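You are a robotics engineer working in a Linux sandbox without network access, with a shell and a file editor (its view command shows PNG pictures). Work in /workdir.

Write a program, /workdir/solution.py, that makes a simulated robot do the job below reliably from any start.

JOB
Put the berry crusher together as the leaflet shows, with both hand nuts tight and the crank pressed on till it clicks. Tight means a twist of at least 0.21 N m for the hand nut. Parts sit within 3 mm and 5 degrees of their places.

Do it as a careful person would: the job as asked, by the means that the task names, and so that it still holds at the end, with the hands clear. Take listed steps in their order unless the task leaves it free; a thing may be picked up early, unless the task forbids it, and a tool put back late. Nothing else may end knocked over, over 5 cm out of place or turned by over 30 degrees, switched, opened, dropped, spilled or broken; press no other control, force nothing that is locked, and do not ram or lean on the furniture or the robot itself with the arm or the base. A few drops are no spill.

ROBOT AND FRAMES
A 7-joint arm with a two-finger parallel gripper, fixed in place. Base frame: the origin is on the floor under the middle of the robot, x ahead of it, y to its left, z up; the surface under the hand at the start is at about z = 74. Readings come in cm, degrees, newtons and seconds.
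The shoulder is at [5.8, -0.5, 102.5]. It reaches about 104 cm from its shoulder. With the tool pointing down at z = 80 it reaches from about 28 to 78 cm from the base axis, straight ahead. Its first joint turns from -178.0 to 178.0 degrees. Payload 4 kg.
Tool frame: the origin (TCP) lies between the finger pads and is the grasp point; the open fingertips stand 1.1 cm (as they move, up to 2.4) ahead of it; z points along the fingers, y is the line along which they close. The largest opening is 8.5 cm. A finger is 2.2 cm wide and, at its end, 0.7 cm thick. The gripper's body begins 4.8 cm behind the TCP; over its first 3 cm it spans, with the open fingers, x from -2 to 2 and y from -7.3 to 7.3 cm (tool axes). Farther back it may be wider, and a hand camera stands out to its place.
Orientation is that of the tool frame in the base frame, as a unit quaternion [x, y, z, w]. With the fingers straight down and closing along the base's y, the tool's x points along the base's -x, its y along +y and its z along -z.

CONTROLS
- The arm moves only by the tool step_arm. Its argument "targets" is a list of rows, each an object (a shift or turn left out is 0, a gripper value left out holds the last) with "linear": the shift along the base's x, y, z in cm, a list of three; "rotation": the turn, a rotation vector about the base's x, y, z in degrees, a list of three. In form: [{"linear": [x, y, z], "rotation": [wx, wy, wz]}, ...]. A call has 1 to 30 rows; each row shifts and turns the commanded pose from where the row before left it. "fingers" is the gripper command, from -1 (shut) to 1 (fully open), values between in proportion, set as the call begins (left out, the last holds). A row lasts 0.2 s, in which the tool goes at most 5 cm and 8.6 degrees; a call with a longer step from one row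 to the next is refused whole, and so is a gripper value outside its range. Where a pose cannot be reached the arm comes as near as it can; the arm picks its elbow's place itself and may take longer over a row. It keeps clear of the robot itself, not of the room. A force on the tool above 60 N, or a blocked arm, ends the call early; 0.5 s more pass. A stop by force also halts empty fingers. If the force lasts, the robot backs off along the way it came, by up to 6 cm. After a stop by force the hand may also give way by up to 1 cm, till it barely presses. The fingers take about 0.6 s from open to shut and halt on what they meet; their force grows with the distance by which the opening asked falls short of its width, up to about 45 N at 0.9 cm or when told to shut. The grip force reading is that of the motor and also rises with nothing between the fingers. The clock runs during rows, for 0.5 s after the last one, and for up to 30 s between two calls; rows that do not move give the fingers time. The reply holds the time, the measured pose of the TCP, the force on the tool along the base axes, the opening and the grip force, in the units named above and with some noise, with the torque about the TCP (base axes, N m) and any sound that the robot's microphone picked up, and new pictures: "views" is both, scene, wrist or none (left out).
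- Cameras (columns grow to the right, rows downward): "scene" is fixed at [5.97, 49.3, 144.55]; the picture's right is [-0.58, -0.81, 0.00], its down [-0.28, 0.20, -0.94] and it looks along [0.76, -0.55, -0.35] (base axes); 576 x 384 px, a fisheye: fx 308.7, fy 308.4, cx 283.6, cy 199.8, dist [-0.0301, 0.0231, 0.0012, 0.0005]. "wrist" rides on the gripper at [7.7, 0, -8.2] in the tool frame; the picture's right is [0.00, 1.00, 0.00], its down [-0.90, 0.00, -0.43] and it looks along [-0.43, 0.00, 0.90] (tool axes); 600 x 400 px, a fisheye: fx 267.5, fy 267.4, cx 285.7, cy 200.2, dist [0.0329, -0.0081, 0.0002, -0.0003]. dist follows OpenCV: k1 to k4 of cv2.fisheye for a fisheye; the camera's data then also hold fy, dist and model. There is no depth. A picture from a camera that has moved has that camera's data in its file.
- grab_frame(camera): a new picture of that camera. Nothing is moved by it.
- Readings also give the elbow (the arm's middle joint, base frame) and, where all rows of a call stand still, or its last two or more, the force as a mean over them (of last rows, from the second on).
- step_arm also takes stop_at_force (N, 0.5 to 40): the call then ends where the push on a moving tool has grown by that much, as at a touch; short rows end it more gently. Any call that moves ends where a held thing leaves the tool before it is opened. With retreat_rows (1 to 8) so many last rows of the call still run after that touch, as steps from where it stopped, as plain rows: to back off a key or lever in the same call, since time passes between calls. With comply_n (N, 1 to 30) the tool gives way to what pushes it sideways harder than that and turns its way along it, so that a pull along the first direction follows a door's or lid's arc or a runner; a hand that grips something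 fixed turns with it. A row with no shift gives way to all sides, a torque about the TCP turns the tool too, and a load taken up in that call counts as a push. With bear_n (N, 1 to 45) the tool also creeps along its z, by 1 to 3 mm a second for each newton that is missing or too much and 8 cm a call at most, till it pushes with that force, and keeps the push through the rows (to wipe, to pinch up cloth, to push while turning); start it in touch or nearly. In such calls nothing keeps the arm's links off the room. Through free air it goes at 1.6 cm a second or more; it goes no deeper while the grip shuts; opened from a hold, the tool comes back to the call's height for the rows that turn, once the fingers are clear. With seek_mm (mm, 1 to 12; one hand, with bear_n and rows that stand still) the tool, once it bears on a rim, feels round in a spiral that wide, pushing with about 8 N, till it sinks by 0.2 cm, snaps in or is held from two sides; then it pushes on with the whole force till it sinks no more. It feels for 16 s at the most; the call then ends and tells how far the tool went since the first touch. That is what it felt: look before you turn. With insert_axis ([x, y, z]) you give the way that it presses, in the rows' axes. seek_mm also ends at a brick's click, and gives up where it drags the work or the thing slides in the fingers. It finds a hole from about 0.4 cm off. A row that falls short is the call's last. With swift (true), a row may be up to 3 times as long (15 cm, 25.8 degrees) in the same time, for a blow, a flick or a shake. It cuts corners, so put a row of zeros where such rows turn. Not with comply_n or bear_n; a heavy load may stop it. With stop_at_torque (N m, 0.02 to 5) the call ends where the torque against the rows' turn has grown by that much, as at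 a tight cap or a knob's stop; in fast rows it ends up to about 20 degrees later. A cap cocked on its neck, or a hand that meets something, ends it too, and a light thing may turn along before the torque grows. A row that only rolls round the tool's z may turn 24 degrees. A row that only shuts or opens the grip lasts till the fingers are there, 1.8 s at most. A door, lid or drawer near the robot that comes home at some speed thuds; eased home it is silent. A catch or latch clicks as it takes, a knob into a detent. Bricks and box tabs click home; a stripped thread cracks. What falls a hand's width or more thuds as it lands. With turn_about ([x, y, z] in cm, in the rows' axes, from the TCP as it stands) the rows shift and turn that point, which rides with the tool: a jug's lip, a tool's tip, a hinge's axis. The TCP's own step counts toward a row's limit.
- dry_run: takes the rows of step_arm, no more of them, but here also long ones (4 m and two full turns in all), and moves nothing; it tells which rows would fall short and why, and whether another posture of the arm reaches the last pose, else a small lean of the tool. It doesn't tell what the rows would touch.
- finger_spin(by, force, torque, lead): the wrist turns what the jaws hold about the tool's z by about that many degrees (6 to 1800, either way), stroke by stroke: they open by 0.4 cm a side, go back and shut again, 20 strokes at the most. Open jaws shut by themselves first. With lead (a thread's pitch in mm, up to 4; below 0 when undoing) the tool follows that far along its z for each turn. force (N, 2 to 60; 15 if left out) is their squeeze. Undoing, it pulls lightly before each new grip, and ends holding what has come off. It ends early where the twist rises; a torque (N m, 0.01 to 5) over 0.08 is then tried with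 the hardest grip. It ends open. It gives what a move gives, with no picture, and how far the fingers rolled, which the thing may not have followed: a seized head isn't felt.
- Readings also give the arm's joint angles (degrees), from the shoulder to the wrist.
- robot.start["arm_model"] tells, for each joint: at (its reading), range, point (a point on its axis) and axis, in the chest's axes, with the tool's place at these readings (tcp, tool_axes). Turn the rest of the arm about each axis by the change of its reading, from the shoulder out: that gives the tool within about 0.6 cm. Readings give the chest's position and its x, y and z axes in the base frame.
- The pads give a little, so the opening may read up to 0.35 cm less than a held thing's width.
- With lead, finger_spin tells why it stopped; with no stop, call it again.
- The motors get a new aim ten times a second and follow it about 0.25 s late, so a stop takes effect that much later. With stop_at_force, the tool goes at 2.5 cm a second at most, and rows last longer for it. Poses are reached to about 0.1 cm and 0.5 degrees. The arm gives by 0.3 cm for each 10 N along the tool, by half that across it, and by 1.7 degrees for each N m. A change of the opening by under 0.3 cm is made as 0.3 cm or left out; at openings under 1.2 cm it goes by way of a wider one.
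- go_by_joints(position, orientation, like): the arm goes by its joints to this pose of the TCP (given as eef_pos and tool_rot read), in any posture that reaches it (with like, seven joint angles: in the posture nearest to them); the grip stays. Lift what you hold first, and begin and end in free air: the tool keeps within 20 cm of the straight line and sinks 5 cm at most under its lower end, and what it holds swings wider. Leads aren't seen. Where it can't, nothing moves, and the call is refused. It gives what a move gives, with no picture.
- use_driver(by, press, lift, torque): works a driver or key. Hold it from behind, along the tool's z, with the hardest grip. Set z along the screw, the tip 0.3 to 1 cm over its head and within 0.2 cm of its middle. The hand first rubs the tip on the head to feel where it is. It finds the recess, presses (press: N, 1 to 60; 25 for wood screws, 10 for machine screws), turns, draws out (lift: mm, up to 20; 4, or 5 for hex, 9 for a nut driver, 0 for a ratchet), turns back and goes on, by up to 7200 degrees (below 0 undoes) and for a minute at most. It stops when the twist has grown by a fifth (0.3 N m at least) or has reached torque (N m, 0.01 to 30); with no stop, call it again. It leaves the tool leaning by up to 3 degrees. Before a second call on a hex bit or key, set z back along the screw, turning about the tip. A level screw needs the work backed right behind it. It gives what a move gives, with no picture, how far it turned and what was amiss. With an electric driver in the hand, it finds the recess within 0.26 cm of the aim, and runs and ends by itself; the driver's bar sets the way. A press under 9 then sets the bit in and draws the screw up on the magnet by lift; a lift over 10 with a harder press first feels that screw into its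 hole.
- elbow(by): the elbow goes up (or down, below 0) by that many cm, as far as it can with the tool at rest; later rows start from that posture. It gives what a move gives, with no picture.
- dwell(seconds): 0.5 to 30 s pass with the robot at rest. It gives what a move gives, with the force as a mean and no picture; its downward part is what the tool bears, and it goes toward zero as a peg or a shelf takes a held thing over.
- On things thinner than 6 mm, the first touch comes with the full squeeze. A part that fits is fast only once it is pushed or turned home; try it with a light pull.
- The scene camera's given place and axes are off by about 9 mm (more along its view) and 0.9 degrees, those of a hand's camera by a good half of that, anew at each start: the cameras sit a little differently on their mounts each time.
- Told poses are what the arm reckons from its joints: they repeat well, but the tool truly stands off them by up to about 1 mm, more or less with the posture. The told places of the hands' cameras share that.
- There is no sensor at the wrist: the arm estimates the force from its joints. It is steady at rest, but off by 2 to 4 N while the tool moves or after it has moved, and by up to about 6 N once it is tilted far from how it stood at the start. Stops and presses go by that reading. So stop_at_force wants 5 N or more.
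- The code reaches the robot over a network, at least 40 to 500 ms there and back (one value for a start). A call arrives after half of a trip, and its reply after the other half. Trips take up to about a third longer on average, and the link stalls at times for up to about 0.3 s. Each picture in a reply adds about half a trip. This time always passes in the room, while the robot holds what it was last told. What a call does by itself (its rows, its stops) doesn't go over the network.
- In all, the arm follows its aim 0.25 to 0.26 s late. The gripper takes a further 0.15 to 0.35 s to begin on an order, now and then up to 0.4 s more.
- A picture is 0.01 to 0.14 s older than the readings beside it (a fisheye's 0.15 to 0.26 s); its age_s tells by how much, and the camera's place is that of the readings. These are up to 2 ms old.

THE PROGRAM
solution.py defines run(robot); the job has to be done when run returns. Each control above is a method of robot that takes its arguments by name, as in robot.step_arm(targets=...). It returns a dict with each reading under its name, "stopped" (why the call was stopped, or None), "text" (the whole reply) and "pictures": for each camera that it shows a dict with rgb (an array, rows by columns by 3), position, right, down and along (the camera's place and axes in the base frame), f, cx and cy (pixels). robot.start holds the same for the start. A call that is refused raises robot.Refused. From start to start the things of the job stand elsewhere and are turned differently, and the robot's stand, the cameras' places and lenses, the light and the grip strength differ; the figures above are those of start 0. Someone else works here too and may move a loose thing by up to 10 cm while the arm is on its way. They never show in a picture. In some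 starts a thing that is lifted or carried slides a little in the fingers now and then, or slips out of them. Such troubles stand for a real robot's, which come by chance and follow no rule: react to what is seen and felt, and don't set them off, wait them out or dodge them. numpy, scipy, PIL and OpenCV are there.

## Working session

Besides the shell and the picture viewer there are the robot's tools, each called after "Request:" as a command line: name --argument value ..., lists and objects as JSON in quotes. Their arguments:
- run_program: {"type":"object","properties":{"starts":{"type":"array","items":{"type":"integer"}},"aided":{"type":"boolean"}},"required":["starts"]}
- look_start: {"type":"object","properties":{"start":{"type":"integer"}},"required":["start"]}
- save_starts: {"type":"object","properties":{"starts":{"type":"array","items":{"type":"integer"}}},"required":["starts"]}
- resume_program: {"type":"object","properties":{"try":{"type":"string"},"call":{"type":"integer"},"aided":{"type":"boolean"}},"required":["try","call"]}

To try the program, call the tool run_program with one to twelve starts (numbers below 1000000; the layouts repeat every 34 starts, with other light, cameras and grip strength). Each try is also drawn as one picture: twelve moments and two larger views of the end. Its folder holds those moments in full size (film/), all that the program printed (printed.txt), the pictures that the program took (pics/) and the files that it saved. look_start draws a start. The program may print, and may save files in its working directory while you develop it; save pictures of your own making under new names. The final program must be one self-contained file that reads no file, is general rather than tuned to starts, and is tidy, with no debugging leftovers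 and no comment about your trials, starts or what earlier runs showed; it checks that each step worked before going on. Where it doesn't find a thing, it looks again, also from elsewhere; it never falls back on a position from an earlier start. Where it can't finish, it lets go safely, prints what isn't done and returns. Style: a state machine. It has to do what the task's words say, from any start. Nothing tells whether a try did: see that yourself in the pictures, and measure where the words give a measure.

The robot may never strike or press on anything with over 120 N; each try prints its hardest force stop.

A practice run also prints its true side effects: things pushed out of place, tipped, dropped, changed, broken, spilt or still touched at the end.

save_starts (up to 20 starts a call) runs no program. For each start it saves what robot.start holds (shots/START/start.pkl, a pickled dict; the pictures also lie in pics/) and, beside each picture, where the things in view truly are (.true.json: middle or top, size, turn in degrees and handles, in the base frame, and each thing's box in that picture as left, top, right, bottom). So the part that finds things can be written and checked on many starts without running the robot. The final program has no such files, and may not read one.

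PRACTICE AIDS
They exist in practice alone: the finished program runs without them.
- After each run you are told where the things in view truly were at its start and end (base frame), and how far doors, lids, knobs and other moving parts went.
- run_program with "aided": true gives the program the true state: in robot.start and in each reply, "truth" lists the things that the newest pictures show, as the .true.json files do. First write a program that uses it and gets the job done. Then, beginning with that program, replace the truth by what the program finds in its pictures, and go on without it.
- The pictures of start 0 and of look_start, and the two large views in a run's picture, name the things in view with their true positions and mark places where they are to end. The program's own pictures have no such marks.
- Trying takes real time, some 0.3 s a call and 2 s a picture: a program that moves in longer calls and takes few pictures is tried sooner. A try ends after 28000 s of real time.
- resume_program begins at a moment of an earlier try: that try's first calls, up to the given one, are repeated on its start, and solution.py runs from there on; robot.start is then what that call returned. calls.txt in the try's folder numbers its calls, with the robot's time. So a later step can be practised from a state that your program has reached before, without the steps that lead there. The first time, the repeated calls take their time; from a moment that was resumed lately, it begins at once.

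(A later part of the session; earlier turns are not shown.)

```bash
cd /workdir && cat src/d_arm.py
```

```text
# ----------------------------------------------------------------------- arm

DOWN = np.diag([1.0, -1.0, -1.0])


def pointing_down(position, heading, pitch=0.0):
    """A tool pose with the camera toward heading; pitch swings the fingers away from the camera's side."""
    return pose(position, rot(Z * heading) @ rot(Y * pitch) @ DOWN)


class Kinematics:
    """The arm's joints, to tell beforehand which poses it reaches with its elbow up."""
    STRETCH, FOLD, BEND = 71.8, 28.5, (16, 110)

    def __init__(self, start):
        model = start['arm_model']
        chest = pose(start['chest position'], np.array(start['chest axes'], float).T)
        self.zero, self.limits = np.array(model['at']), np.array(model['range'])
        self.points, self.axes = apply(chest, model['point']), unit(np.array(model['axis']) @ chest[:3, :3].T)
        self.tool = chest @ pose(model['tcp'], Rotation.from_matrix(np.array(model['tool_axes']).T).as_matrix())
        self.shoulder = np.array([*self.points[0, :2], self.points[1, 2]])
        self.hand_length = (self.tool[:3, 3] - self.points[5]) @ self.tool[:3, 2]
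        self.upper_arm, self.forearm = (abs((self.points[k + 1] - self.points[k - 1]) @ self.axes[k]) for k in (2, 4))

    def forward(self, joints):
        turns = rot(self.axes * (joints - self.zero)[:, None])
        T, points, axes = np.eye(4), [], []
        for point, axis, turn in zip(self.points, self.axes, turns):
            points.append(apply(T, point))
            axes.append(T[:3, :3] @ axis)
            T = T @ pose(point - turn @ point, turn)
        T = T @ self.tool
        axes = np.array(axes)
        return T, np.hstack([np.radians(np.cross(axes, T[:3, 3] - np.array(points))), axes]).T

    def azimuth(self, position):
        return bearing_of(position - self.shoulder)

    def radius(self, position):
        return np.linalg.norm((position - self.shoulder)[:2])

    def is_easy(self, T):
        """Whether the arm is neither stretched nor folded at a pose, and its wrist neither straight nor at its end."""
        wrist = T[:3, 3] - self.hand_length * T[:3, 2] - self.shoulder
        stretch = np.linalg.norm(wrist)
        if not self.FOLD < stretch < self.STRETCH:
            return False
        line = wrist / stretch
        below = unit(line * line[2] - Z)
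        corner = math.acos((self.forearm ** 2 + stretch ** 2 - self.upper_arm ** 2) / (2 * self.forearm * stretch))
        along, under = line @ T[:3, 2], below @ T[:3, 2]
        bend = math.acos(np.clip(along * math.cos(corner) + under * math.sin(corner), -1, 1))
        return math.degrees(math.atan2(under, along) - corner) > self.BEND[0] and math.degrees(bend) < self.BEND[1]

    def joints(self, T):
        """The joint angles for a pose, or None where one would come near its end."""
        azimuth = self.azimuth(T[:3, 3])
        q = np.array([azimuth, 45, 0, 75, 0, 60, self.polar(T)[3]], float)
        free = [0, 1, 3, 4, 5, 6]
        for _ in range(25):
            now, slopes = self.forward(q)
            error = between(now, T)
            if np.abs(error).max() < 0.05:
                room = np.minimum(q - self.limits[:, 0], self.limits[:, 1] - q)
                return q if (room > [10, 10, 10, 5, 100, 5, 14]).all() and q[5] > 12 else None
            step = np.linalg.lstsq(slopes[:, free], error, rcond=None)[0]
            q[free] += step * min(1.0, 25 / np.abs(step).max())
        return None

    def eased(self, T):
        """The pose, with the fingers swung outward or inward as far as it takes to make it an easy one."""
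        axis = rot(Z * self.azimuth(T[:3, 3])) @ -Y
        leaned = (pose(T[:3, 3], rot(axis * s * lean) @ T[:3, :3]) for lean in np.arange(0, 50, 0.5) for s in SIGNS)
        return next(filter(self.is_easy, leaned), T)

    def polar(self, T):
        """A pose as radius, azimuth, height, roll against the outward direction, and swing from straight down."""
        p, azimuth = T[:3, 3], self.azimuth(T[:3, 3])
        swing = np.cross(-Z, T[:3, 2])
        swing = unit(swing) * math.degrees(math.acos(min(1.0, -T[2, 2])))
        heading = yaw_of(rot(-swing) @ T[:3, :3])
        return np.r_[self.radius(p), azimuth, p[2], wrap(heading - azimuth), (rot(-Z * azimuth) @ swing)[:2]]

    def _pose(self, polar):
        radius, azimuth, z, roll, *swing = polar
        outward = rot(Z * azimuth)
        position = np.r_[(self.shoulder + radius * outward[:, 0])[:2], z]
        return pose(position, outward @ rot([*swing, 0]) @ rot(Z * roll) @ DOWN)

    def route(self, start, roll, goal, height, inner=60.0):
        """Poses that go up to a height, round the shoulder at no more than the inner radius, and down.
        roll is the last joint's angle at the start."""
        a, b = self.polar(start), self.polar(goal)
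        a[3] = roll + wrap(a[3] - roll)
        top_a, top_b = a.copy(), b.copy()
        top_a[2], top_b[2] = max(a[2], height), max(b[2], height)
        in_a, in_b = top_a.copy(), top_b.copy()
        if abs(a[1] - b[1]) > 12 or abs(a[3] - b[3]) > 45:
            in_a[0], in_b[0] = min(a[0], inner), min(b[0], inner)
        corners, poses = [a, top_a, in_a, in_b, top_b, b], []
        for p, q in zip(corners, corners[1:]):
            change = np.abs(q - p)
            count = math.ceil(max(math.hypot(change[0], change[2], math.radians(change[1]) * max(p[0], q[0])) / 3.5,
                                  (change[1] + change[3]) / 7.5, change[4:].max() / 4) - 1e-3)
            poses += [self.eased(self._pose(p + (q - p) * (k + 1) / count)) for k in range(count)]
        return poses[:-1] + [goal]


class Blocked(Exception):
    """A move through free air met something or fell short."""


class Dropped(Exception):
    """The part has left the fingers."""


class Arm:
    """Moves and readings. The tool's pose is kept in line with the camera's told place."""

    def __init__(self, robot):
        self.robot, self.kinematics = robot, Kinematics(robot.start)
        self.correction, self.heard, self.view, self.held_width = np.zeros(6), '', None, None
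        self._note(robot.start, with_picture=False)
        self.rig = Rig(robot.start['pictures']['wrist'], self.tool)
        self.commanded = self.reading

    def _note(self, reply, with_picture=True):
        self.reply, self.width = reply, reply['width']
        self.reading = pose(reply['eef_pos'], Rotation.from_quat(reply['tool_rot']).as_matrix())
        self.force = np.array(reply.get('mean force', reply['wrist_force']), float)
        self.heard += str(reply.get('heard', ''))
        if with_picture and 'wrist' in reply['pictures']:
            self.view = View(self.rig, reply['pictures']['wrist'], self.width)
            self.correction = between(self.reading, self.view.tool)
        return reply

    @property
    def tool(self):
        return nudged(self.reading, self.correction)

    @property
    def aim(self):
        return nudged(self.commanded, self.correction)

    def call(self, control, **arguments):
        """A control that moves the arm in its own way."""
        reply = self._note(getattr(self.robot, control)(**arguments))
        self.commanded = self.reading
        return reply

    def follow(self, poses, pace=4.5, opening=None, look=False, **options):
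        """Go through the poses, by at most pace cm a row. Gives the reason if the robot stopped."""
        rows, last = [], self.aim
        for T in poses:
            change = between(last, T)
            count = max(1, math.ceil(max(np.linalg.norm(change[:3]) / pace, np.linalg.norm(change[3:]) / 8.4) - 1e-6))
            rows += [{'linear': (change[:3] / count).tolist(), 'rotation': (change[3:] / count).tolist()}] * count
            last = T
        rows += [{}] * (2 * look if rows else 1)
        if opening is not None:
            options['fingers'] = float(np.clip(2 * opening / FULL_OPENING - 1, -1, 1))
        goal = nudged(last, -self.correction)
        for k in range(0, len(rows), 30):
            views = 'wrist' if look and k + 30 >= len(rows) else 'none'
            reply = self._note(self.robot.step_arm(targets=rows[k:k + 30], views=views, **options))
            why = reply['stopped'] or ('out of reach' if 'out of reach' in reply['text'] else None)
            if why:
                goal = self.reading
                break
        self.commanded = goal
        if self.held_width and self.width < 0.5 * self.held_width:
            self.held_width = None
            raise Dropped
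        return why

    def move(self, *poses, **options):
        """A move through free air. Gives the picture, if one is asked for."""
        why = self.follow(poses, **options)
        miss = between(self.commanded, self.reading)
        self.commanded = nudged(self.commanded, miss * (0.3 if np.linalg.norm(miss[:3]) < 0.25 else 1))
        distance, angle = apart(self.tool, poses[-1])
        if why:
            self.look()
        if distance > 1.0 or angle > 4:
            raise Blocked(why or 'the arm fell short')
        return self.view

    def go_by_joints(self, T):
        """Go to a pose in the usual posture, from whatever posture the arm is in."""
        self.call('go_by_joints', position=T[:3, 3].tolist(), like=self.kinematics.joints(T).tolist(),
                  orientation=Rotation.from_matrix(T[:3, :3]).as_quat().tolist())

    @property
    def is_cramped(self):
        """Whether the wrist has flipped or a joint has come to its end."""
        joints, limits = np.array(self.reply['joint angles']), self.kinematics.limits
        return joints[5] < 5 or min((joints - limits[:, 0]).min(), (limits[:, 1] - joints).min()) < 2

    def travel(self, T, height, **options):
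        """Go to a pose by way of a height."""
        if abs(self.reply['joint angles'][2]) > 25:
            self.call('elbow', by=15)
        return self.move(*self.kinematics.route(self.aim, self.reply['joint angles'][6], T, height), **options)

    def feel_in(self, way):
        """Bear on a rim and feel round for the hole."""
        self.call('step_arm', targets=[{}] * 3, bear_n=12, seek_mm=5, insert_axis=way.tolist())

    def look(self, opening=None):
        self.follow([], opening=opening, look=True)
        return self.view

    def open(self, opening):
        self.held_width = None
        self.follow([], opening=opening)
```

```bash
cd /workdir && cat src/c_vision.py
```

```text
# -------------------------------------------------------------------- vision

def soft(value, low, high):
    """0 at low, 1 at high, linear in between."""
    return np.clip((value - low) / (high - low), 0, 1)


def percent(share):
    return np.rint(100 * share).astype(np.uint8)


def smeared(image, size):
    return cv2.blur(cv2.blur(image, (size, size)), (size, size))


def sample(image, uv):
    count = uv[..., 0].size
    flat = np.resize(uv.astype(np.float32), (count // 1000 + 1, min(count, 1000), 2))
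    got = cv2.remap(image, flat, None, cv2.INTER_LINEAR, borderMode=cv2.BORDER_REPLICATE)
    return got.reshape(-1, *image.shape[2:])[:count].reshape(uv.shape[:-1] + image.shape[2:])


def told_camera(picture):
    axes = np.array([picture['right'], picture['down'], picture['along']], float).T
    return pose(picture['position'], Rotation.from_matrix(axes).as_matrix())


class Rig:
    """What is known of the hand's camera and of the table under it."""

    def __init__(self, picture, tool):
        self.told = inv(tool) @ told_camera(picture)
        self.camera = self.told.copy()
        self.table_z = 74.0
        self.table_colour = None


class View:
    """One picture of the hand's camera."""
    BINS = 8

    def __init__(self, rig, picture, width):
        self.rig, self.width = rig, round(min(max(width, 0.0), FULL_OPENING), 1)
        self.tool = told_camera(picture) @ inv(rig.told)
        self.focal = np.array([picture['f'], picture.get('fy', picture['f'])])
        self.middle = np.array([picture['cx'], picture['cy']])
        self.distortion = [float(k) for k in picture.get('dist', np.zeros(4))]
        self.rgb = np.asarray(picture['rgb'])
        self.size = np.array(self.rgb.shape[1::-1])

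    @property
    def camera(self):
        return self.tool @ self.rig.camera

    def _stretch(self, angle):
        k, a2 = self.distortion, angle * angle
        return 1 + a2 * (k[0] + a2 * (k[1] + a2 * (k[2] + a2 * k[3])))

    def pixels(self, x, y, z):
        """Column and row of points given in the camera's axes."""
        radius = np.sqrt(x * x + y * y) + 1e-9
        angle = np.minimum(np.arctan2(radius, z), 1.7)
        scale = angle * self._stretch(angle) / radius
        return [c + f * w * scale for c, f, w in zip(self.middle.tolist(), self.focal.tolist(), (x, y))]

    def project(self, points):
        return np.stack(self.pixels(*np.moveaxis(apply(inv(self.camera), points), -1, 0)), axis=-1)

    def on_level(self, uv, z):
        """Where the rays through these pixels meet a level plane."""
        p = (np.asarray(uv, float) - self.middle) / self.focal
        bent = np.linalg.norm(p, axis=-1, keepdims=True) + 1e-9
        angle = bent
        for _ in range(5):
            angle = bent / self._stretch(angle)
        ray = np.concatenate([p * np.sin(angle) / bent, np.cos(angle)], axis=-1) @ self.camera[:3, :3].T
        eye = self.camera[:3, 3]
        return eye + ray * (z - eye[2]) / np.minimum(ray[..., 2:], -1e-3)

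    def shows(self, points, others=(), hand_margin=0.06):
        """Which points are in the picture and hidden neither by the hand nor by the other things."""
        uv = self.project(points)
        seen = ((uv > 5) & (uv < self.size - 6)).all(axis=1)
        seen &= np.linalg.norm((uv - self.middle) / self.focal, axis=1) < 1.07
        blockers = [(model, T, -0.03) for model, T in others]
        if hand_margin is not None:
            blockers += [(pads_model(self.width), self.tool, hand_margin),
                         (linkage_model(self.width), self.tool, hand_margin + 0.1)]
        for model, T, grow in blockers:
            if seen.any():
                back = inv(T)
                seen[seen] = ~model.hides(apply(back, points[seen]), apply(back, self.camera[:3, 3]), grow)
        return seen

    def table(self):
        """The colour of the bare table in this picture."""
        pixels = self.rgb[:self.size[1] * 2 // 3:4, ::4].reshape(-1, 3).astype(np.float32) + 1
        tint = np.log(pixels[:, [0, 2]] / pixels[:, 1:2])
        bright = pixels[:, 1] > 0.6 * np.percentile(pixels[:, 1], 90)
        if self.rig.table_colour is None:
            like = bright & (tint[:, 0] - tint[:, 1] > 0.15) & (np.abs(tint[:, 0] - 0.08) < 0.2)
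        else:
            known = np.log(self.rig.table_colour[[0, 2]] / self.rig.table_colour[1])
            like = bright & (np.linalg.norm(tint - known, axis=1) < 0.08)
        if like.sum() < 300:
            return np.median(pixels[bright], axis=0) if self.rig.table_colour is None else self.rig.table_colour
        return np.median(pixels[like], axis=0)

    def image(self):
        """Brightness and two stressed colour differences, on a scale where the table is 1."""
        rgb = cv2.GaussianBlur(self.rgb.astype(np.float32), (0, 0), 0.6) / self.table.astype(np.float32)
        mix = np.array([[0.3, 0.5, 0.2], [1.0, -1.0, 0.0], [0.6, 0.6, -1.2]], np.float32)
        return cv2.transform(rgb, mix)

    def colours(self):
        """For each colour of the kit, how much each pixel looks like it, in percent."""
        rgb = cv2.GaussianBlur(self.rgb.astype(np.float32), (0, 0), 0.9) / self.table.astype(np.float32) + 0.03
        red, blue = np.log(rgb[..., 0] / rgb[..., 1]), np.log(rgb[..., 2] / rgb[..., 1])
        light = rgb[..., 1]
        bare = ((np.abs(red) < 0.06) & (np.abs(blue + 0.03) < 0.07) & (light > 0.5)).astype(np.float32)
        red, blue = (tint - smeared(tint * bare, 61) / (smeared(bare, 61) + 0.05) for tint in (red, blue))
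        plain = soft(np.abs(red + 0.02), 0.2, 0.12)
        grey = soft(blue, 0.025, 0.075) * plain
        maps = {'green': soft(red, -0.13, -0.28),
                'red': soft(red, 0.25, 0.45) * soft(blue, -0.4, -0.25),
                'brass': soft(blue, -0.35, -0.6) * soft(red, 0.6, 0.45),
                'wood': soft(red - blue, 0.08, 0.2) * soft(blue, -0.6, -0.42) * soft(red, 0.4, 0.3),
                'black': plain * np.maximum(soft(light, 0.6, 0.42) * soft(blue, -0.08, 0.02),
                                            soft(light, 0.95, 0.65) * soft(blue, 0.05, 0.1)),
                'steel': grey * soft(light, 0.3, 0.5),
                'mirror': 0.5 + 0.5 * grey,
                'white': grey * soft(light, 0.45, 0.65),
                'table': soft(np.hypot(red, blue), 0.075, 0.035) * soft(light, 0.4, 0.55)}
        return {colour: percent(likeness) for colour, likeness in maps.items()}

    def edge_maps(self):
        """For each direction, how clearly an edge with that normal runs near each pixel, in percent."""
        image = cv2.GaussianBlur(self.image, (0, 0), 0.7)
        gx, gy = cv2.Sobel(image, cv2.CV_32F, 1, 0) / 8, cv2.Sobel(image, cv2.CV_32F, 0, 1) / 8
        c, s = np.sum(gx * gx - gy * gy, axis=2), 2 * np.sum(gx * gy, axis=2)
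        strength = np.sqrt(np.hypot(c, s))
        clear = soft(strength, 0.01, 0.045)
        maps = []
        for k in range(self.BINS):
            double = 2 * math.pi * k / self.BINS
            agree = (c * math.cos(double) + s * math.sin(double)) / (strength ** 2 + 1e-9)
            maps.append(percent(cv2.GaussianBlur(clear * soft(agree, 0.3, 0.85), (0, 0), 1.0)))
        return np.array(maps)


class Outline:
    """The edges and faces of a model that one view should show."""

    def __init__(self, view, model, T, others=(), hand_margin=0.06):
        self.view, self.model, self.T, self.context = view, model, T, (others, hand_margin)
        self.eye = apply(inv(T), view.camera[:3, 3])
        index, outer = model.edges_seen_from(self.eye)
        seen = view.shows(apply(T, model.points[index]), others, hand_margin)
        self.share = seen.mean() if len(seen) else 0.0
        index, self.clear = index[seen], outer[seen] * 1.0
        self.local = model.points[index]
        if model.polished:
            one_lit = self._lit(self.local, model.n1[index]) != self._lit(self.local, model.n2[index])
            self.clear = np.where(one_lit, 1.0, 0.3 * self.clear)
        self.points = apply(T, self.local)
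        self.uv = view.project(self.points)
        along = unit(view.project(apply(T, self.local + 0.01 * model.tangents[index])) - self.uv)
        self.normals = along[:, ::-1] * [1, -1]
        self.weights = np.maximum(self.clear, 0.3)

    def _lit(self, points, normals):
        """Which polished faces show their own colour; the others face away or mirror the table."""
        towards = unit(self.eye - points)
        facing = np.sum(towards * normals, axis=1, keepdims=True)
        return (facing[:, 0] > 0) & ((2 * facing * normals - towards) @ self.T[2, :3] > 0)

    def faces(self):
        model, index = self.model, self.model.faces_seen_from(self.eye)
        colours = model.face_colours[index]
        if model.polished:
            lit = self._lit(model.face_points[index], model.face_normals[index])
            keep = lit | (np.arange(len(index)) % 8 == 0)
            index, colours = index[keep], np.where(lit, colours, 'mirror')[keep]
        some = slice(None, None, len(index) // 100 + 1)
        points, colours = model.face_points[index[some]], colours[some]
        seen = self.view.shows(apply(self.T, points), *self.context)
        return points[seen], colours[seen]

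    def _pixels(self, local, shifts):
        back = inv(self.view.camera)
        points, shifts = apply(back @ self.T, local).astype(np.float32), (shifts @ back[:3, :3].T).astype(np.float32)
        u, v = self.view.pixels(*(points.T[:, None] + shifts.T[:, :, None]))
        return (np.clip(w + 0.5, 0, size - 1).astype(np.int32) for w, size in zip((u, v), self.view.size.tolist()))

    def edge_scores(self, shifts):
        """How well the edges match at each of these small shifts, from 0 to 1."""
        some = slice(None, None, len(self.local) // 160 + 1)
        u, v = self._pixels(self.local[some], shifts)
        direction = np.arctan2(self.normals[some, 1], self.normals[some, 0]) / math.pi
        found = self.view.edge_maps[np.rint(direction * View.BINS).astype(int) % View.BINS, v, u]
        return found @ self.weights[some] / (100 * self.weights[some].sum())

    def colour_scores(self, shifts):
        local, colours = self.faces
        if not len(local):
            return np.zeros(len(shifts))
        u, v = self._pixels(local, shifts)
        return sum(self.view.colours[c][v[:, colours == c], u[:, colours == c]].sum(axis=1)
                   for c in set(colours)) / (100 * len(local))

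    def offsets(self, reach):
        """Pixels from each sample to the nearest clear edge along its normal, and that edge's weight."""
        steps = np.arange(-reach - 1, reach + 1.01, 0.5)
        line = self.uv[:, None] + steps[:, None] * self.normals[:, None]
        side = self.normals[:, None, ::-1] * [1, -1]
        profile = sum(sample(self.view.image, line + k * side) for k in (-1, 0, 1)) / 3
        slope = np.linalg.norm(profile[:, 2:] - profile[:, :-2], axis=2)
        peaks = (slope[:, 1:-1] >= slope[:, :-2]) & (slope[:, 1:-1] > slope[:, 2:])
        appeal = peaks * np.sqrt(slope[:, 1:-1]) * np.exp(-(steps[2:-2] / reach) ** 2)
        row, best = np.arange(len(slope)), appeal.argmax(axis=1) + 1
        before, top, after = slope[row, best - 1], slope[row, best], slope[row, best + 1]
        offset = steps[1:-1][best] + np.clip(0.25 * (before - after) / np.minimum(before - 2 * top + after, -1e-6),
                                             -0.25, 0.25)
        return offset, soft(top, 0.012, 0.05) * peaks.any(axis=1) * self.weights

    def slopes(self, origin, axes):
        """Pixels along the normals for each cm and degree that the thing moves about origin, in those axes."""
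        push = np.stack([np.sum((self.view.project(self.points + 0.01 * a) - self.uv) * self.normals, axis=1)
                         for a in np.eye(3)], axis=1) / 0.01
        return np.hstack([push @ axes, np.radians(np.cross(self.points - origin, push)) @ axes])


def robust_step(slopes, offsets, weights, prior, drift, reach):
    """A least-squares step that discounts stray edges; prior holds each unknown's spread about -drift."""
    stiffness, step = 1 / np.square(prior), np.zeros(len(prior))
    for scale in np.geomspace(reach, max(0.45, reach / 4), 6):
        w = weights / (1 + ((offsets - slopes @ step) / scale) ** 2) ** 2
        step = np.linalg.solve(slopes.T @ (slopes * w[:, None]) + np.diag(stiffness),
                               slopes.T @ (w * offsets) - stiffness * drift)
    return step


ON_TABLE, FREE = (1.0, 1.0, 0.001, 0.001, 0.001, 20.0), (1.0, 1.0, 1.0, 20.0, 20.0, 20.0)


def refine(views, model, T, spread, others=(), reaches=(4, 3, 2, 2), axes=np.eye(3), hand_margin=0.06):
    """Fit a model's pose to the edges in the views; spread is how far it may shift and turn in those axes."""
    drift = np.zeros(6)
    for reach in reaches:
        outlines = [o for o in (Outline(v, model, T, others, hand_margin) for v in views) if len(o.uv) > 5]
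        if not outlines:
            break
        offsets, weights = np.concatenate([o.offsets(reach) for o in outlines], axis=1)
        slopes = np.vstack([o.slopes(T[:3, 3], axes) for o in outlines])
        step = robust_step(slopes, offsets, weights, np.array(spread, float), drift, reach)
        drift += step
        T = nudged(T, np.r_[axes @ step[:3], axes @ step[3:]])
    return T


def agreement(views, model, T, others=(), hand_margin=0.06):
    """The shares of a model's outline and of its colours that the views bear out, and how much of it they show."""
    outlines = [o for o in (Outline(v, model, T, others, hand_margin) for v in views) if o.clear.sum() > 8]
    if not outlines:
        return 0.0, 0.0, 0.0
    hits, counts = 0.0, [o.clear.sum() for o in outlines]
    for o in outlines:
        offset, weight = o.offsets(2.5)
        hits += ((np.abs(offset) < 1.0) * np.minimum(1, 2 * weight / o.weights)) @ o.clear
    colour = np.average([o.colour_scores(np.zeros((1, 3)))[0] for o in outlines], weights=counts)
    return hits / sum(counts), colour, max(o.share for o in outlines)


def quality(views, model, T, others=(), enough_seen=0.6):
    """How well the views bear out a model at a pose, from 0 to 1."""
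    edges, colour, share = agreement(views, model, T, others)
    return (0.65 * edges + 0.35 * colour) * min(1.0, share / enough_seen)


def search(views, model, starts, shifts, others=(), hand_margin=0.06):
    """Try each start pose at each shift. Gives (score, pose) for each start's best shift, the best first."""
    results = []
    for T in starts:
        total, weight = np.zeros(len(shifts)), 0.15
        for o in (Outline(v, model, T, others, hand_margin) for v in views):
            if len(o.uv) > 10:
                total += o.share * (o.edge_scores(shifts) + 0.7 * o.colour_scores(shifts))
                weight += o.share
        results.append((total.max() / weight, pose(T[:3, 3] + shifts[total.argmax()], T[:3, :3])))
    return sorted(results, key=lambda r: -r[0])


def level_grid(reach, step):
    ticks = np.arange(-reach, reach + step / 2, step)
    return np.array([(x, y, 0) for x in ticks for y in ticks])


def find_pads(views):
    """Shift the camera on its mount until the finger pads are where the pictures show them."""
    rig, ticks = views[0].rig, np.arange(-2.1, 2.11, 0.15)
    shifts = np.array(list(itertools.product(ticks, repeat=3)))
    total = 0
    for view in views:
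        o = Outline(view, pads_model(view.width), view.tool, [(linkage_model(view.width), view.tool)], None)
        turned = shifts @ view.tool[:3, :3].T
        total = total + o.edge_scores(turned) + 0.5 * o.colour_scores(turned)
    rig.camera[:3, 3] -= shifts[np.argmax(total)]


def calibrate(views, frame_model_, frame, reaches=(7, 5, 4, 3, 2, 2, 2)):
    """Fit the camera's mount and the frame's pose together, to the edges of the frame and the pads."""
    rig = views[0].rig
    prior = np.r_[np.full(3, 1.0), np.full(3, 2.0), 2, 2, 1, 0.02, 0.02, 10, np.full(3 * len(views), 0.012)]
    drift = np.zeros(len(prior))
    for reach in reaches:
        blocks, measured = [], []
        for i, view in enumerate(views):
            tool = view.tool
            for o in (Outline(view, frame_model_, nudged(frame, np.r_[drift[12 + 3 * i:15 + 3 * i], 0, 0, 0])),
                      Outline(view, pads_model(view.width), tool, [(linkage_model(view.width), tool)], None)):
                if len(o.uv) < 10:
                    continue
                block = np.zeros((len(o.uv), len(prior)))
                block[:, :6] = -o.slopes(view.camera[:3, 3], tool[:3, :3])
                offsets, weights = o.offsets(reach)
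                if o.model is frame_model_:
                    block[:, 6:12] = o.slopes(frame[:3, 3], np.eye(3))
                    block[:, 12 + 3 * i:15 + 3 * i] = block[:, 6:9]
                else:
                    weights = weights * o.clear
                blocks.append(block)
                measured.append((offsets, weights))
        step = robust_step(np.vstack(blocks), *np.concatenate(measured, axis=1), prior, drift, reach)
        drift += step
        rig.camera, frame = nudged(rig.camera, step[:6]), nudged(frame, step[6:12])
    return frame


def colour_patches(view, colour, z, least_area):
    """Patches of a colour, as seen on a level plane: (middle, area in cm2), the largest first."""
    mask = (view.colours[colour] > 50).astype(np.uint8)
    count, labels, stats, middles = cv2.connectedComponentsWithStats(mask)
    found = []
    for k in np.flatnonzero(stats[1:, cv2.CC_STAT_AREA] >= 10) + 1:
        middle, right, below = view.on_level(middles[k] + [[0, 0], [1, 0], [0, 1]], z)
        area = stats[k, cv2.CC_STAT_AREA] * np.linalg.norm(np.cross(right - middle, below - middle))
        if area >= least_area and np.linalg.norm(middle - view.camera[:3, 3]) < 110:
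            found.append((middle, area))
    return sorted(found, key=lambda f: -f[1])
```

```bash
cd /workdir && cat src/e_scene.py
```

```text
# ------------------------------------------------------- things on the table

FAINT_FIT, FAIR_FIT, GOOD_FIT = 0.33, 0.5, 0.72

# The directions of a part that can point up when it rests on the table, each with the number of regrasps
# that it takes to get it upright from there.
SIDES = {'bearing': ((Z, 0), (X, 1), (Y, 1), (-Z, 2)), 'keeper': ((Z, 0), (Y, 1), (X, 2), (-Z, 2)),
         'nut': ((Z, 0), ((0.97, 0, 0.24), 1), (-Z, 2)), 'board': ((Z, 0), (Y, 1), (X, 2)), 'crank': ()}

# The axis about which a part looks the same after each turn of so many degrees, apart from the upright one.
SYMMETRIES = {'board': (X, 180), 'idle roller': (Y, 3), 'drive roller': (Y, 3)}

Stance = collections.namedtuple('Stance', 'pose turns')


def lying(model, up):
    """The pose of a model that lies on the table with that direction of its own pointing up."""
    R = Rotation.align_vectors([Z], [up])[0].as_matrix()
    return pose(-R @ model.centre * [1, 1, 0] - Z * (model.vertices @ R[2]).min(), R)


class Thing:
    """A part or holder: its model, the colour and height that give it away, and its pose once found."""

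    def __init__(self, name, model, colour, height, period=360):
        self.name, self.model, self.colour, self.height, self.period = name, model, colour, height, period
        self.pose, self.last_seen, self.false_trails, self.fitted = None, None, [], False
        self.holder, self.home, self.in_holder = None, None, None
        self.sides = [Stance(lying(model, up), turns) for up, turns in SIDES.get(name, [(Z, 0)])]
        self.stances = [Stance(side.pose @ pose(turn=spin), side.turns) for side in self.sides
                        for spin in range(0, 360, period if abs(side.pose[2, 2]) < 0.9 else 360)]

    def held_by(self, holder, T):
        self.holder, self.home, self.in_holder = holder, holder, T
        return self

    @property
    def middle(self):
        return apply(self.pose, self.model.centre)

    @property
    def turns(self):
        """How many regrasps it takes to get it upright."""
        return max(self.stances, key=lambda s: s.pose[2, :3] @ self.pose[2, :3]).turns if self.stances else 0

    def levelled(self, T, table_z):
        """The most upright of the poses that look like this one, set square on the table if it is nearly so."""
        centre, (axis, step) = self.model.centre, SYMMETRIES.get(self.name, (Z, 360))
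        T = max((turned_about(T, rot(T[:3, :3] @ axis * angle), centre) for angle in range(0, 360, step)),
                key=lambda twin: twin[2, 2])
        for stance in self.stances:
            up, rise = T[:3, :3] @ stance.pose[2, :3], apply(T, centre)[2] - table_z - apply(stance.pose, centre)[2]
            if up[2] > math.cos(math.radians(5)) and rise < 0.3:
                return backed(turned_about(T, Rotation.align_vectors([Z], [up])[0].as_matrix(), centre), Z, rise)
        return T


class Scene:
    """Everything that stands on the table, and the search for it in the pictures."""
    CELL, REACH = 0.5, 90.0

    def __init__(self, shoulder):
        self.shoulder = shoulder
        self.frame = Thing('frame', frame_model(), 'green', 6)
        self.leaflet = Thing('leaflet', leaflet_model(), 'white', 0)
        cradle = Thing('cradle', cradle_model(), 'wood', 1.5)
        rest = Thing('crank rest', rest_model(), 'red', 8.8)
        stand = Thing('board stand', stand_model(), 'wood', 2.4, 180)
        bearing, board, keeper, nut = bearing_model(), board_model(), keeper_model(), nut_model()
        self.things = [
            self.frame, self.leaflet, Thing('hopper', hopper_model(), 'red', 3.6, 180), cradle, rest, stand,
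            Thing('idle roller', roller_model('black', 8.15), 'black', 3, 180).held_by(cradle, pose((-3.8, 0, 3.2))),
            Thing('drive roller', roller_model('steel', 10.15), 'steel', 3).held_by(cradle, pose((3.8, 0, 3.2))),
            Thing('crank', crank_model(), 'red', 1.3).held_by(rest, pose((0, 0, 8.3))),
            *(Thing('board', board, 'white', 0.4, 180).held_by(stand, pose((s * 2.21, 0, 0.8))) for s in SIGNS),
            *(Thing('bearing', bearing, 'brass', 1.8, 180) for _ in range(4)),
            *(Thing('nut', nut, 'black', 2.4, 72) for _ in range(2)),
            *(Thing('keeper', keeper, 'steel', 1.6, 180) for _ in range(2))]
        self.parts = [t for t in self.things if t not in (self.frame, self.leaflet, cradle, rest, stand)]
        self.cells = self.bare = self.top = self.explained = None
        self.sights = weakref.WeakKeyDictionary()

    def named(self, name):
        return [t for t in self.things if t.name == name]

    def members(self, holder):
        return [t for t in self.things if t.holder is holder]

    def missing(self):
        return [t for t in self.things[2:] if t.pose is None and t.holder is None]

    def loose(self):
        """What stands on the table by itself, and could be moved by someone."""
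        return [t for t in self.things[2:] if t.pose is not None and t.holder is None and not t.fitted]

    def others(self, *but, near=None, within=30.0):
        """(model, pose) of all that is found, but for the things named."""
        return [(t.model, t.pose) for t in self.things if t.pose is not None and t not in but
                and (near is None or np.linalg.norm(t.middle - near) < within + t.model.radius)]

    def put(self, thing, T):
        thing.pose = T
        for member in self.members(thing):
            member.pose = None if T is None else T @ member.in_holder

    def whole_model(self, thing):
        """The thing with all that it holds."""
        members = [(m.model, m.in_holder) for m in self.members(thing)]
        return group_model((thing.model, np.eye(4)), *members) if members else thing.model

    def open_cells(self, view, others):
        """The cells of the table's grid that a view shows."""
        points = self.cells.reshape(-1, 3) + Z
        known = self.sights.setdefault(view, {})
        if not known:
            index = np.flatnonzero(np.linalg.norm(points - view.camera[:3, 3], axis=1) < 60)
            known['all'] = index[view.shows(points[index])]
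        index, hidden = known['all'], np.zeros(len(known['all']), bool)
        for model, T in others:
            if T.tobytes() not in known:
                known[T.tobytes()] = model.hides(apply(inv(T), points[index]), apply(inv(T), view.camera[:3, 3]), 0.3)
            hidden |= known[T.tobytes()]
        return index[~hidden]

    def heat(self, views, colour, height, others):
        """A map of the table: how much each spot, at that height, shows the colour in all views of it."""
        points = self.cells.reshape(-1, 3) + height * Z
        total, weight = np.zeros(len(points)), np.full(len(points), 0.05)
        for view in views:
            index = self.open_cells(view, others)
            if len(index):
                nearness = (30 / np.linalg.norm(points[index] - view.camera[:3, 3], axis=1)) ** 3
                total[index] += nearness * sample(view.colours[colour], view.project(points[index])) / 100
                weight[index] += nearness
        return (total / weight).reshape(self.cells.shape[:2]).astype(np.float32)

    def map_table(self, views):
        """Lay a grid round the frame, and mark where it shows bare table."""
        ticks = [np.arange(-half, half, self.CELL) for half in (45, 70)]
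        local = np.stack([*np.meshgrid(*ticks, indexing='ij'), np.zeros((len(ticks[0]), len(ticks[1])))], axis=-1)
        self.cells = apply(self.frame.pose, local)
        self.bare = self.heat(views, 'table', 0, [(self.frame.model, self.frame.pose)])
        clear = cv2.morphologyEx((self.bare > 0.6).astype(np.uint8), cv2.MORPH_OPEN, np.ones((5, 5)))
        _, labels, stats, _ = cv2.connectedComponentsWithStats(clear)
        rows, columns = np.nonzero(labels == 1 + stats[1:, cv2.CC_STAT_AREA].argmax())
        self.top = np.zeros(self.bare.shape, bool)
        self.top[rows.min() + 3:rows.max() - 2, columns.min() + 6:columns.max() - 3] = True
        self.top &= np.linalg.norm((self.cells - self.shoulder)[..., :2], axis=2) < self.REACH

    def on_map(self, image, points):
        local = apply(inv(self.frame.pose), points)[..., :2] - apply(inv(self.frame.pose), self.cells[0, 0])[:2]
        cell = np.clip(np.rint(local / self.CELL).astype(int), 0, np.array(image.shape) - 1)
        return image[cell[..., 0], cell[..., 1]]

    def covered(self, things, margin=0.0):
        """A map of the table: where these things stand."""
        mask, origin = np.zeros(self.bare.shape, np.uint8), apply(inv(self.frame.pose), self.cells[0, 0])
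        for thing in things:
            if thing.pose is not None:
                corners = (apply(inv(self.frame.pose) @ thing.pose, thing.model.vertices) - origin) / self.CELL
                cv2.fillConvexPoly(mask, cv2.convexHull(np.rint(corners[:, 1::-1]).astype(np.int32)), 1)
        return cv2.distanceTransform(1 - mask, cv2.DIST_L2, 5) * self.CELL <= margin

    def room(self, but, clear_of=None):
        """A map of the table: how far each spot is from anything else, known or unknown."""
        free = self.explained & ~self.covered(t for t in self.things if t is not but)
        if clear_of:
            free &= ~self.covered([clear_of], 3)
        return cv2.distanceTransform(free.astype(np.uint8), cv2.DIST_L2, 5) * self.CELL

    def take_stock(self, views):
        """Find what is still missing, and mark where the table holds nothing else."""
        self.map_table(views)
        self.find_leaflet(views)
        for thing in self.missing():
            self.find(views, thing)
        self.explained = self.top & ((self.bare > 0.4) | self.covered(self.things, 4))

    def find_leaflet(self, views):
        """Its foot is the one long straight edge with bare table in front and at both ends."""
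        along = np.linspace(-19.5, 19.5, 27)
        front = [(x, y, 0) for x in (-0.5, -2) for y in along]
        ends = [(x, s * y, 0) for x in (0.5, 1.5) for y in (22, 23.5) for s in SIGNS]
        sheet = [(x, y, 0) for x in (0.5, 2) for y in along]
        shifts = (level_grid(16, 0.5) + 22 * X) @ self.frame.pose[:3, :3].T
        best = (-np.inf, None)
        for yaw in range(-40, 41, 2):
            T = self.frame.pose @ pose(turn=yaw)
            score = sum(w * self.on_map(self.bare, apply(T, p) + shifts[:, None]).mean(axis=1)
                        for w, p in ((1, front), (0.5, ends), (-1.5, sheet)))
            best = best_of([best, (score.max(), nudged(T, np.r_[shifts[score.argmax()], 0, 0, 0]))])
        if best[0] > 0.5:
            self.leaflet.pose = refine(views, self.leaflet.model, best[1], ON_TABLE, self.others(self.leaflet))
            local = apply(inv(self.leaflet.pose), self.cells)
            self.top &= (local[..., 0] < -1.5) | (np.abs(local[..., 1]) > 23)

    def spots(self, views, thing, model, others, near=None):
        """The likeliest places of a thing, going by its colour."""
        size = max(3, round(0.9 * min(np.ptp(model.vertices[:, :2], axis=0)) / self.CELL) | 1)
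        heat = self.heat(views, thing.colour, thing.height, others) * self.top
        if near is not None:
            heat *= np.linalg.norm((self.cells - near)[..., :2], axis=2) < 15
        heat, found = smeared(heat, size) - smeared(heat, 3 * size), []
        while len(found) < 8 and heat.max() > max(0.03, 0.15 * found[0][1] if found else 0):
            found.append((self.cells[np.unravel_index(heat.argmax(), heat.shape)], heat.max()))
            heat[np.linalg.norm(self.cells - found[-1][0], axis=2) < max(2.5, 0.8 * model.radius)] = 0
        return [spot for spot, _ in found]

    @staticmethod
    def best_views(views, probe, others):
        """The three views that show these points best."""
        merit = [v.shows(probe, others).mean() ** 2 / np.linalg.norm(v.camera[:3, 3] - probe[0]) for v in views]
        return [views[k] for k in np.argsort(merit)[::-1][:3]]

    @staticmethod
    def overlap(model, T, others):
        """The greatest share of a model that lies inside one of the others."""
        inner = apply(T, model.face_points - 0.12 * model.face_normals)
        return max([other.contains(apply(inv(at), inner)).mean() for other, at in others], default=0.0)

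    def match(self, views, thing, model, side, spot, most_overlap=0.1):
        """The best fit of a thing's model that rests on one of its sides near a spot: (quality from 0 to 1, pose)."""
        others = self.others(thing, *self.members(thing), near=spot, within=15)
        views = self.best_views(views, spot + apply(side.pose, model.probe), others)
        fine = min(1.0, np.linalg.norm(views[0].camera[:3, 3] - spot) / 30)
        span = np.linalg.norm(np.ptp(apply(side.pose, model.vertices)[:, :2], axis=0)) / 2
        circle = thing.period if abs(side.pose[2, 2]) > 0.9 else 360
        starts = [pose(spot, yaw) @ side.pose for yaw in np.arange(0, circle, fine * min(15, math.degrees(0.7 / span)))]
        rough = search(views[:1], model, starts, level_grid(0.8 + 0.3 * span, fine * (0.25 + 0.02 * span)), others)
        best = (0.0, None)
        for _, T in search(views, model, [T for _, T in rough[:8]], level_grid(0.6, fine * 0.2), others)[:3]:
            T = refine(views, model, T, ON_TABLE, others)
            if self.overlap(model, T, others) < most_overlap:
                best = best_of([best, (quality(views, model, T, others) - 0.02 * side.turns, T)])
        return best

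    def match_freely(self, views, part, guesses):
        """The best fit of a part in any attitude, since it may lie on or against something: (quality, pose)."""
        model, others = part.model, self.others(part, near=part.middle, within=15)
        views = self.best_views(views, apply(part.pose, model.probe), others)
        sight = unit(views[0].camera[:3, 3] - part.middle)
        starts = [pose(part.middle - R @ model.centre, R) for R in Rotation.random(700, 0).as_matrix()]
        rough = search(views[:1], model, starts, level_grid(0.8 + 0.2 * model.radius, 0.2), others)
        fits = [T for _, T in rough[:30]] + guesses
        for angle, depth, keep in ((12, 2.0, 12), (8, 0.8, 6), (4, 0.4, 4)):
            shifts = np.vstack([level_grid(angle / 30, angle / 60) + sight * d for d in np.linspace(-depth, depth, 13)])
            turns = [rot(axis * angle) for axis in (0 * X, X, Y, Z, -X, -Y, -Z)]
            tried = [search(views, model, [turned_about(T, R, model.centre) for R in turns], shifts, others)[0]
                     for T in fits]
            fits = [T for _, T in sorted(tried, key=lambda fit: -fit[0])[:keep]]
        fits = [refine(views, model, T, FREE, others, reaches=(6, 5, 4, 3, 2, 2)) for T in fits]
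        floor = self.frame.pose[2, 3] - 0.3
        return best_of([(0.0, None)] + [
            (quality(views, model, T, others), T) for T in fits
            if apply(T, model.vertices)[:, 2].min() > floor and self.overlap(model, T, others) < 0.1])

    def find(self, views, thing, near=None, fallen=False):
        """Search the views for one thing; a part that has fallen may lie on any side, or not quite level."""
        model, best = self.whole_model(thing), (FAINT_FIT if fallen else FAIR_FIT, None)
        for spot in self.spots(views, thing, model, self.others(thing, *self.members(thing)), near):
            doubt = 0.15 * sum(np.linalg.norm((spot - trail)[:2]) < model.radius + 1 for trail in thing.false_trails)
            for side in thing.sides if fallen else thing.sides[:1]:
                fit, T = self.match(views, thing, model, side, spot, 0.35 if fallen else 0.1)
                best = best_of([best, (fit - doubt, T)])
            if best[0] > GOOD_FIT:
                break
        self.put(thing, best[1])
        return best[1] is not None

    def settle(self, views, part):
        """Tell from close views how a part lies. Gives False if nothing fits."""
        spot = np.r_[part.middle[:2], self.frame.pose[2, 3]]
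        level = [self.match(views, part, part.model, side, spot) for side in part.sides]
        fit, T = best_of([*level, self.match_freely(views, part, [part.pose] + [T for fit, T in level if fit > 0])])
        if fit < FAIR_FIT:
            part.false_trails.append(spot)
        part.pose = None if fit < FAIR_FIT else part.levelled(T, spot[2])
        return part.pose is not None

    def confirm(self, views, thing, enough, just_seen=False):
        """Fit a thing anew at or near its known pose. Gives False if the views don't show it there well enough."""
        others = self.others(thing, near=thing.middle, within=10)
        spread = np.minimum(ON_TABLE, np.repeat([0.1, 2.0], 3)) if just_seen else ON_TABLE
        T = refine(views, thing.model, thing.pose, spread, others, reaches=(3, 2, 2))
        options = [(quality(views, thing.model, T, others, enough_seen=0.3), T)]
        doubt = 0.3 if just_seen else max(0.15, 0.6 * (1 - options[0][0])) if options[0][0] > enough else 0.07
        starts = [turned_about(thing.pose, rot(Z * yaw), thing.model.centre) for yaw in range(-9, 10, 3)]
        for _, T in search(views, thing.model, starts, level_grid(2, 0.1), others)[:3]:
            T = refine(views, thing.model, T, ON_TABLE, others)
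            options.append((quality(views, thing.model, T, others) - doubt, T))
        fit, T = best_of(options)
        if fit > enough:
            thing.pose = T
        return fit > enough

    def in_sight(self, eye, thing):
        """The share of a thing that nothing else on the table hides from there."""
        points = apply(thing.pose, thing.model.probe)
        hidden = [model.hides(apply(inv(T), points), apply(inv(T), eye))
                  for model, T in self.others(thing, near=thing.middle, within=15)]
        return 1 - np.any(hidden, axis=0).mean()

    def seems_gone(self, view, thing):
        """Whether a view shows a thing's place well, and the thing isn't there."""
        others = self.others(thing, near=thing.middle, within=10)
        edges, colour, share = agreement([view], thing.model, thing.pose, others)
        return share > 0.8 and edges < 0.3 and colour < 0.3

    def find_again(self, views, thing, near=None):
        """Follow a thing to where it has been moved, if the views show that."""
        known = thing.pose
        if not self.find(views, thing, near):
            self.put(thing, known)

    def find_at_home(self, views, part, near):
        """Search for a part in its holder."""
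        part.holder = part.home
        self.find_again(views, part.home, near)
        if part.pose is None or not self.confirm(views, part, (FAIR_FIT + GOOD_FIT) / 2):
            part.holder = part.pose = None
        return part.pose is not None

    def forget(self, thing):
        if thing.pose is not None:
            thing.last_seen = thing.middle
        self.put(thing, None)
```

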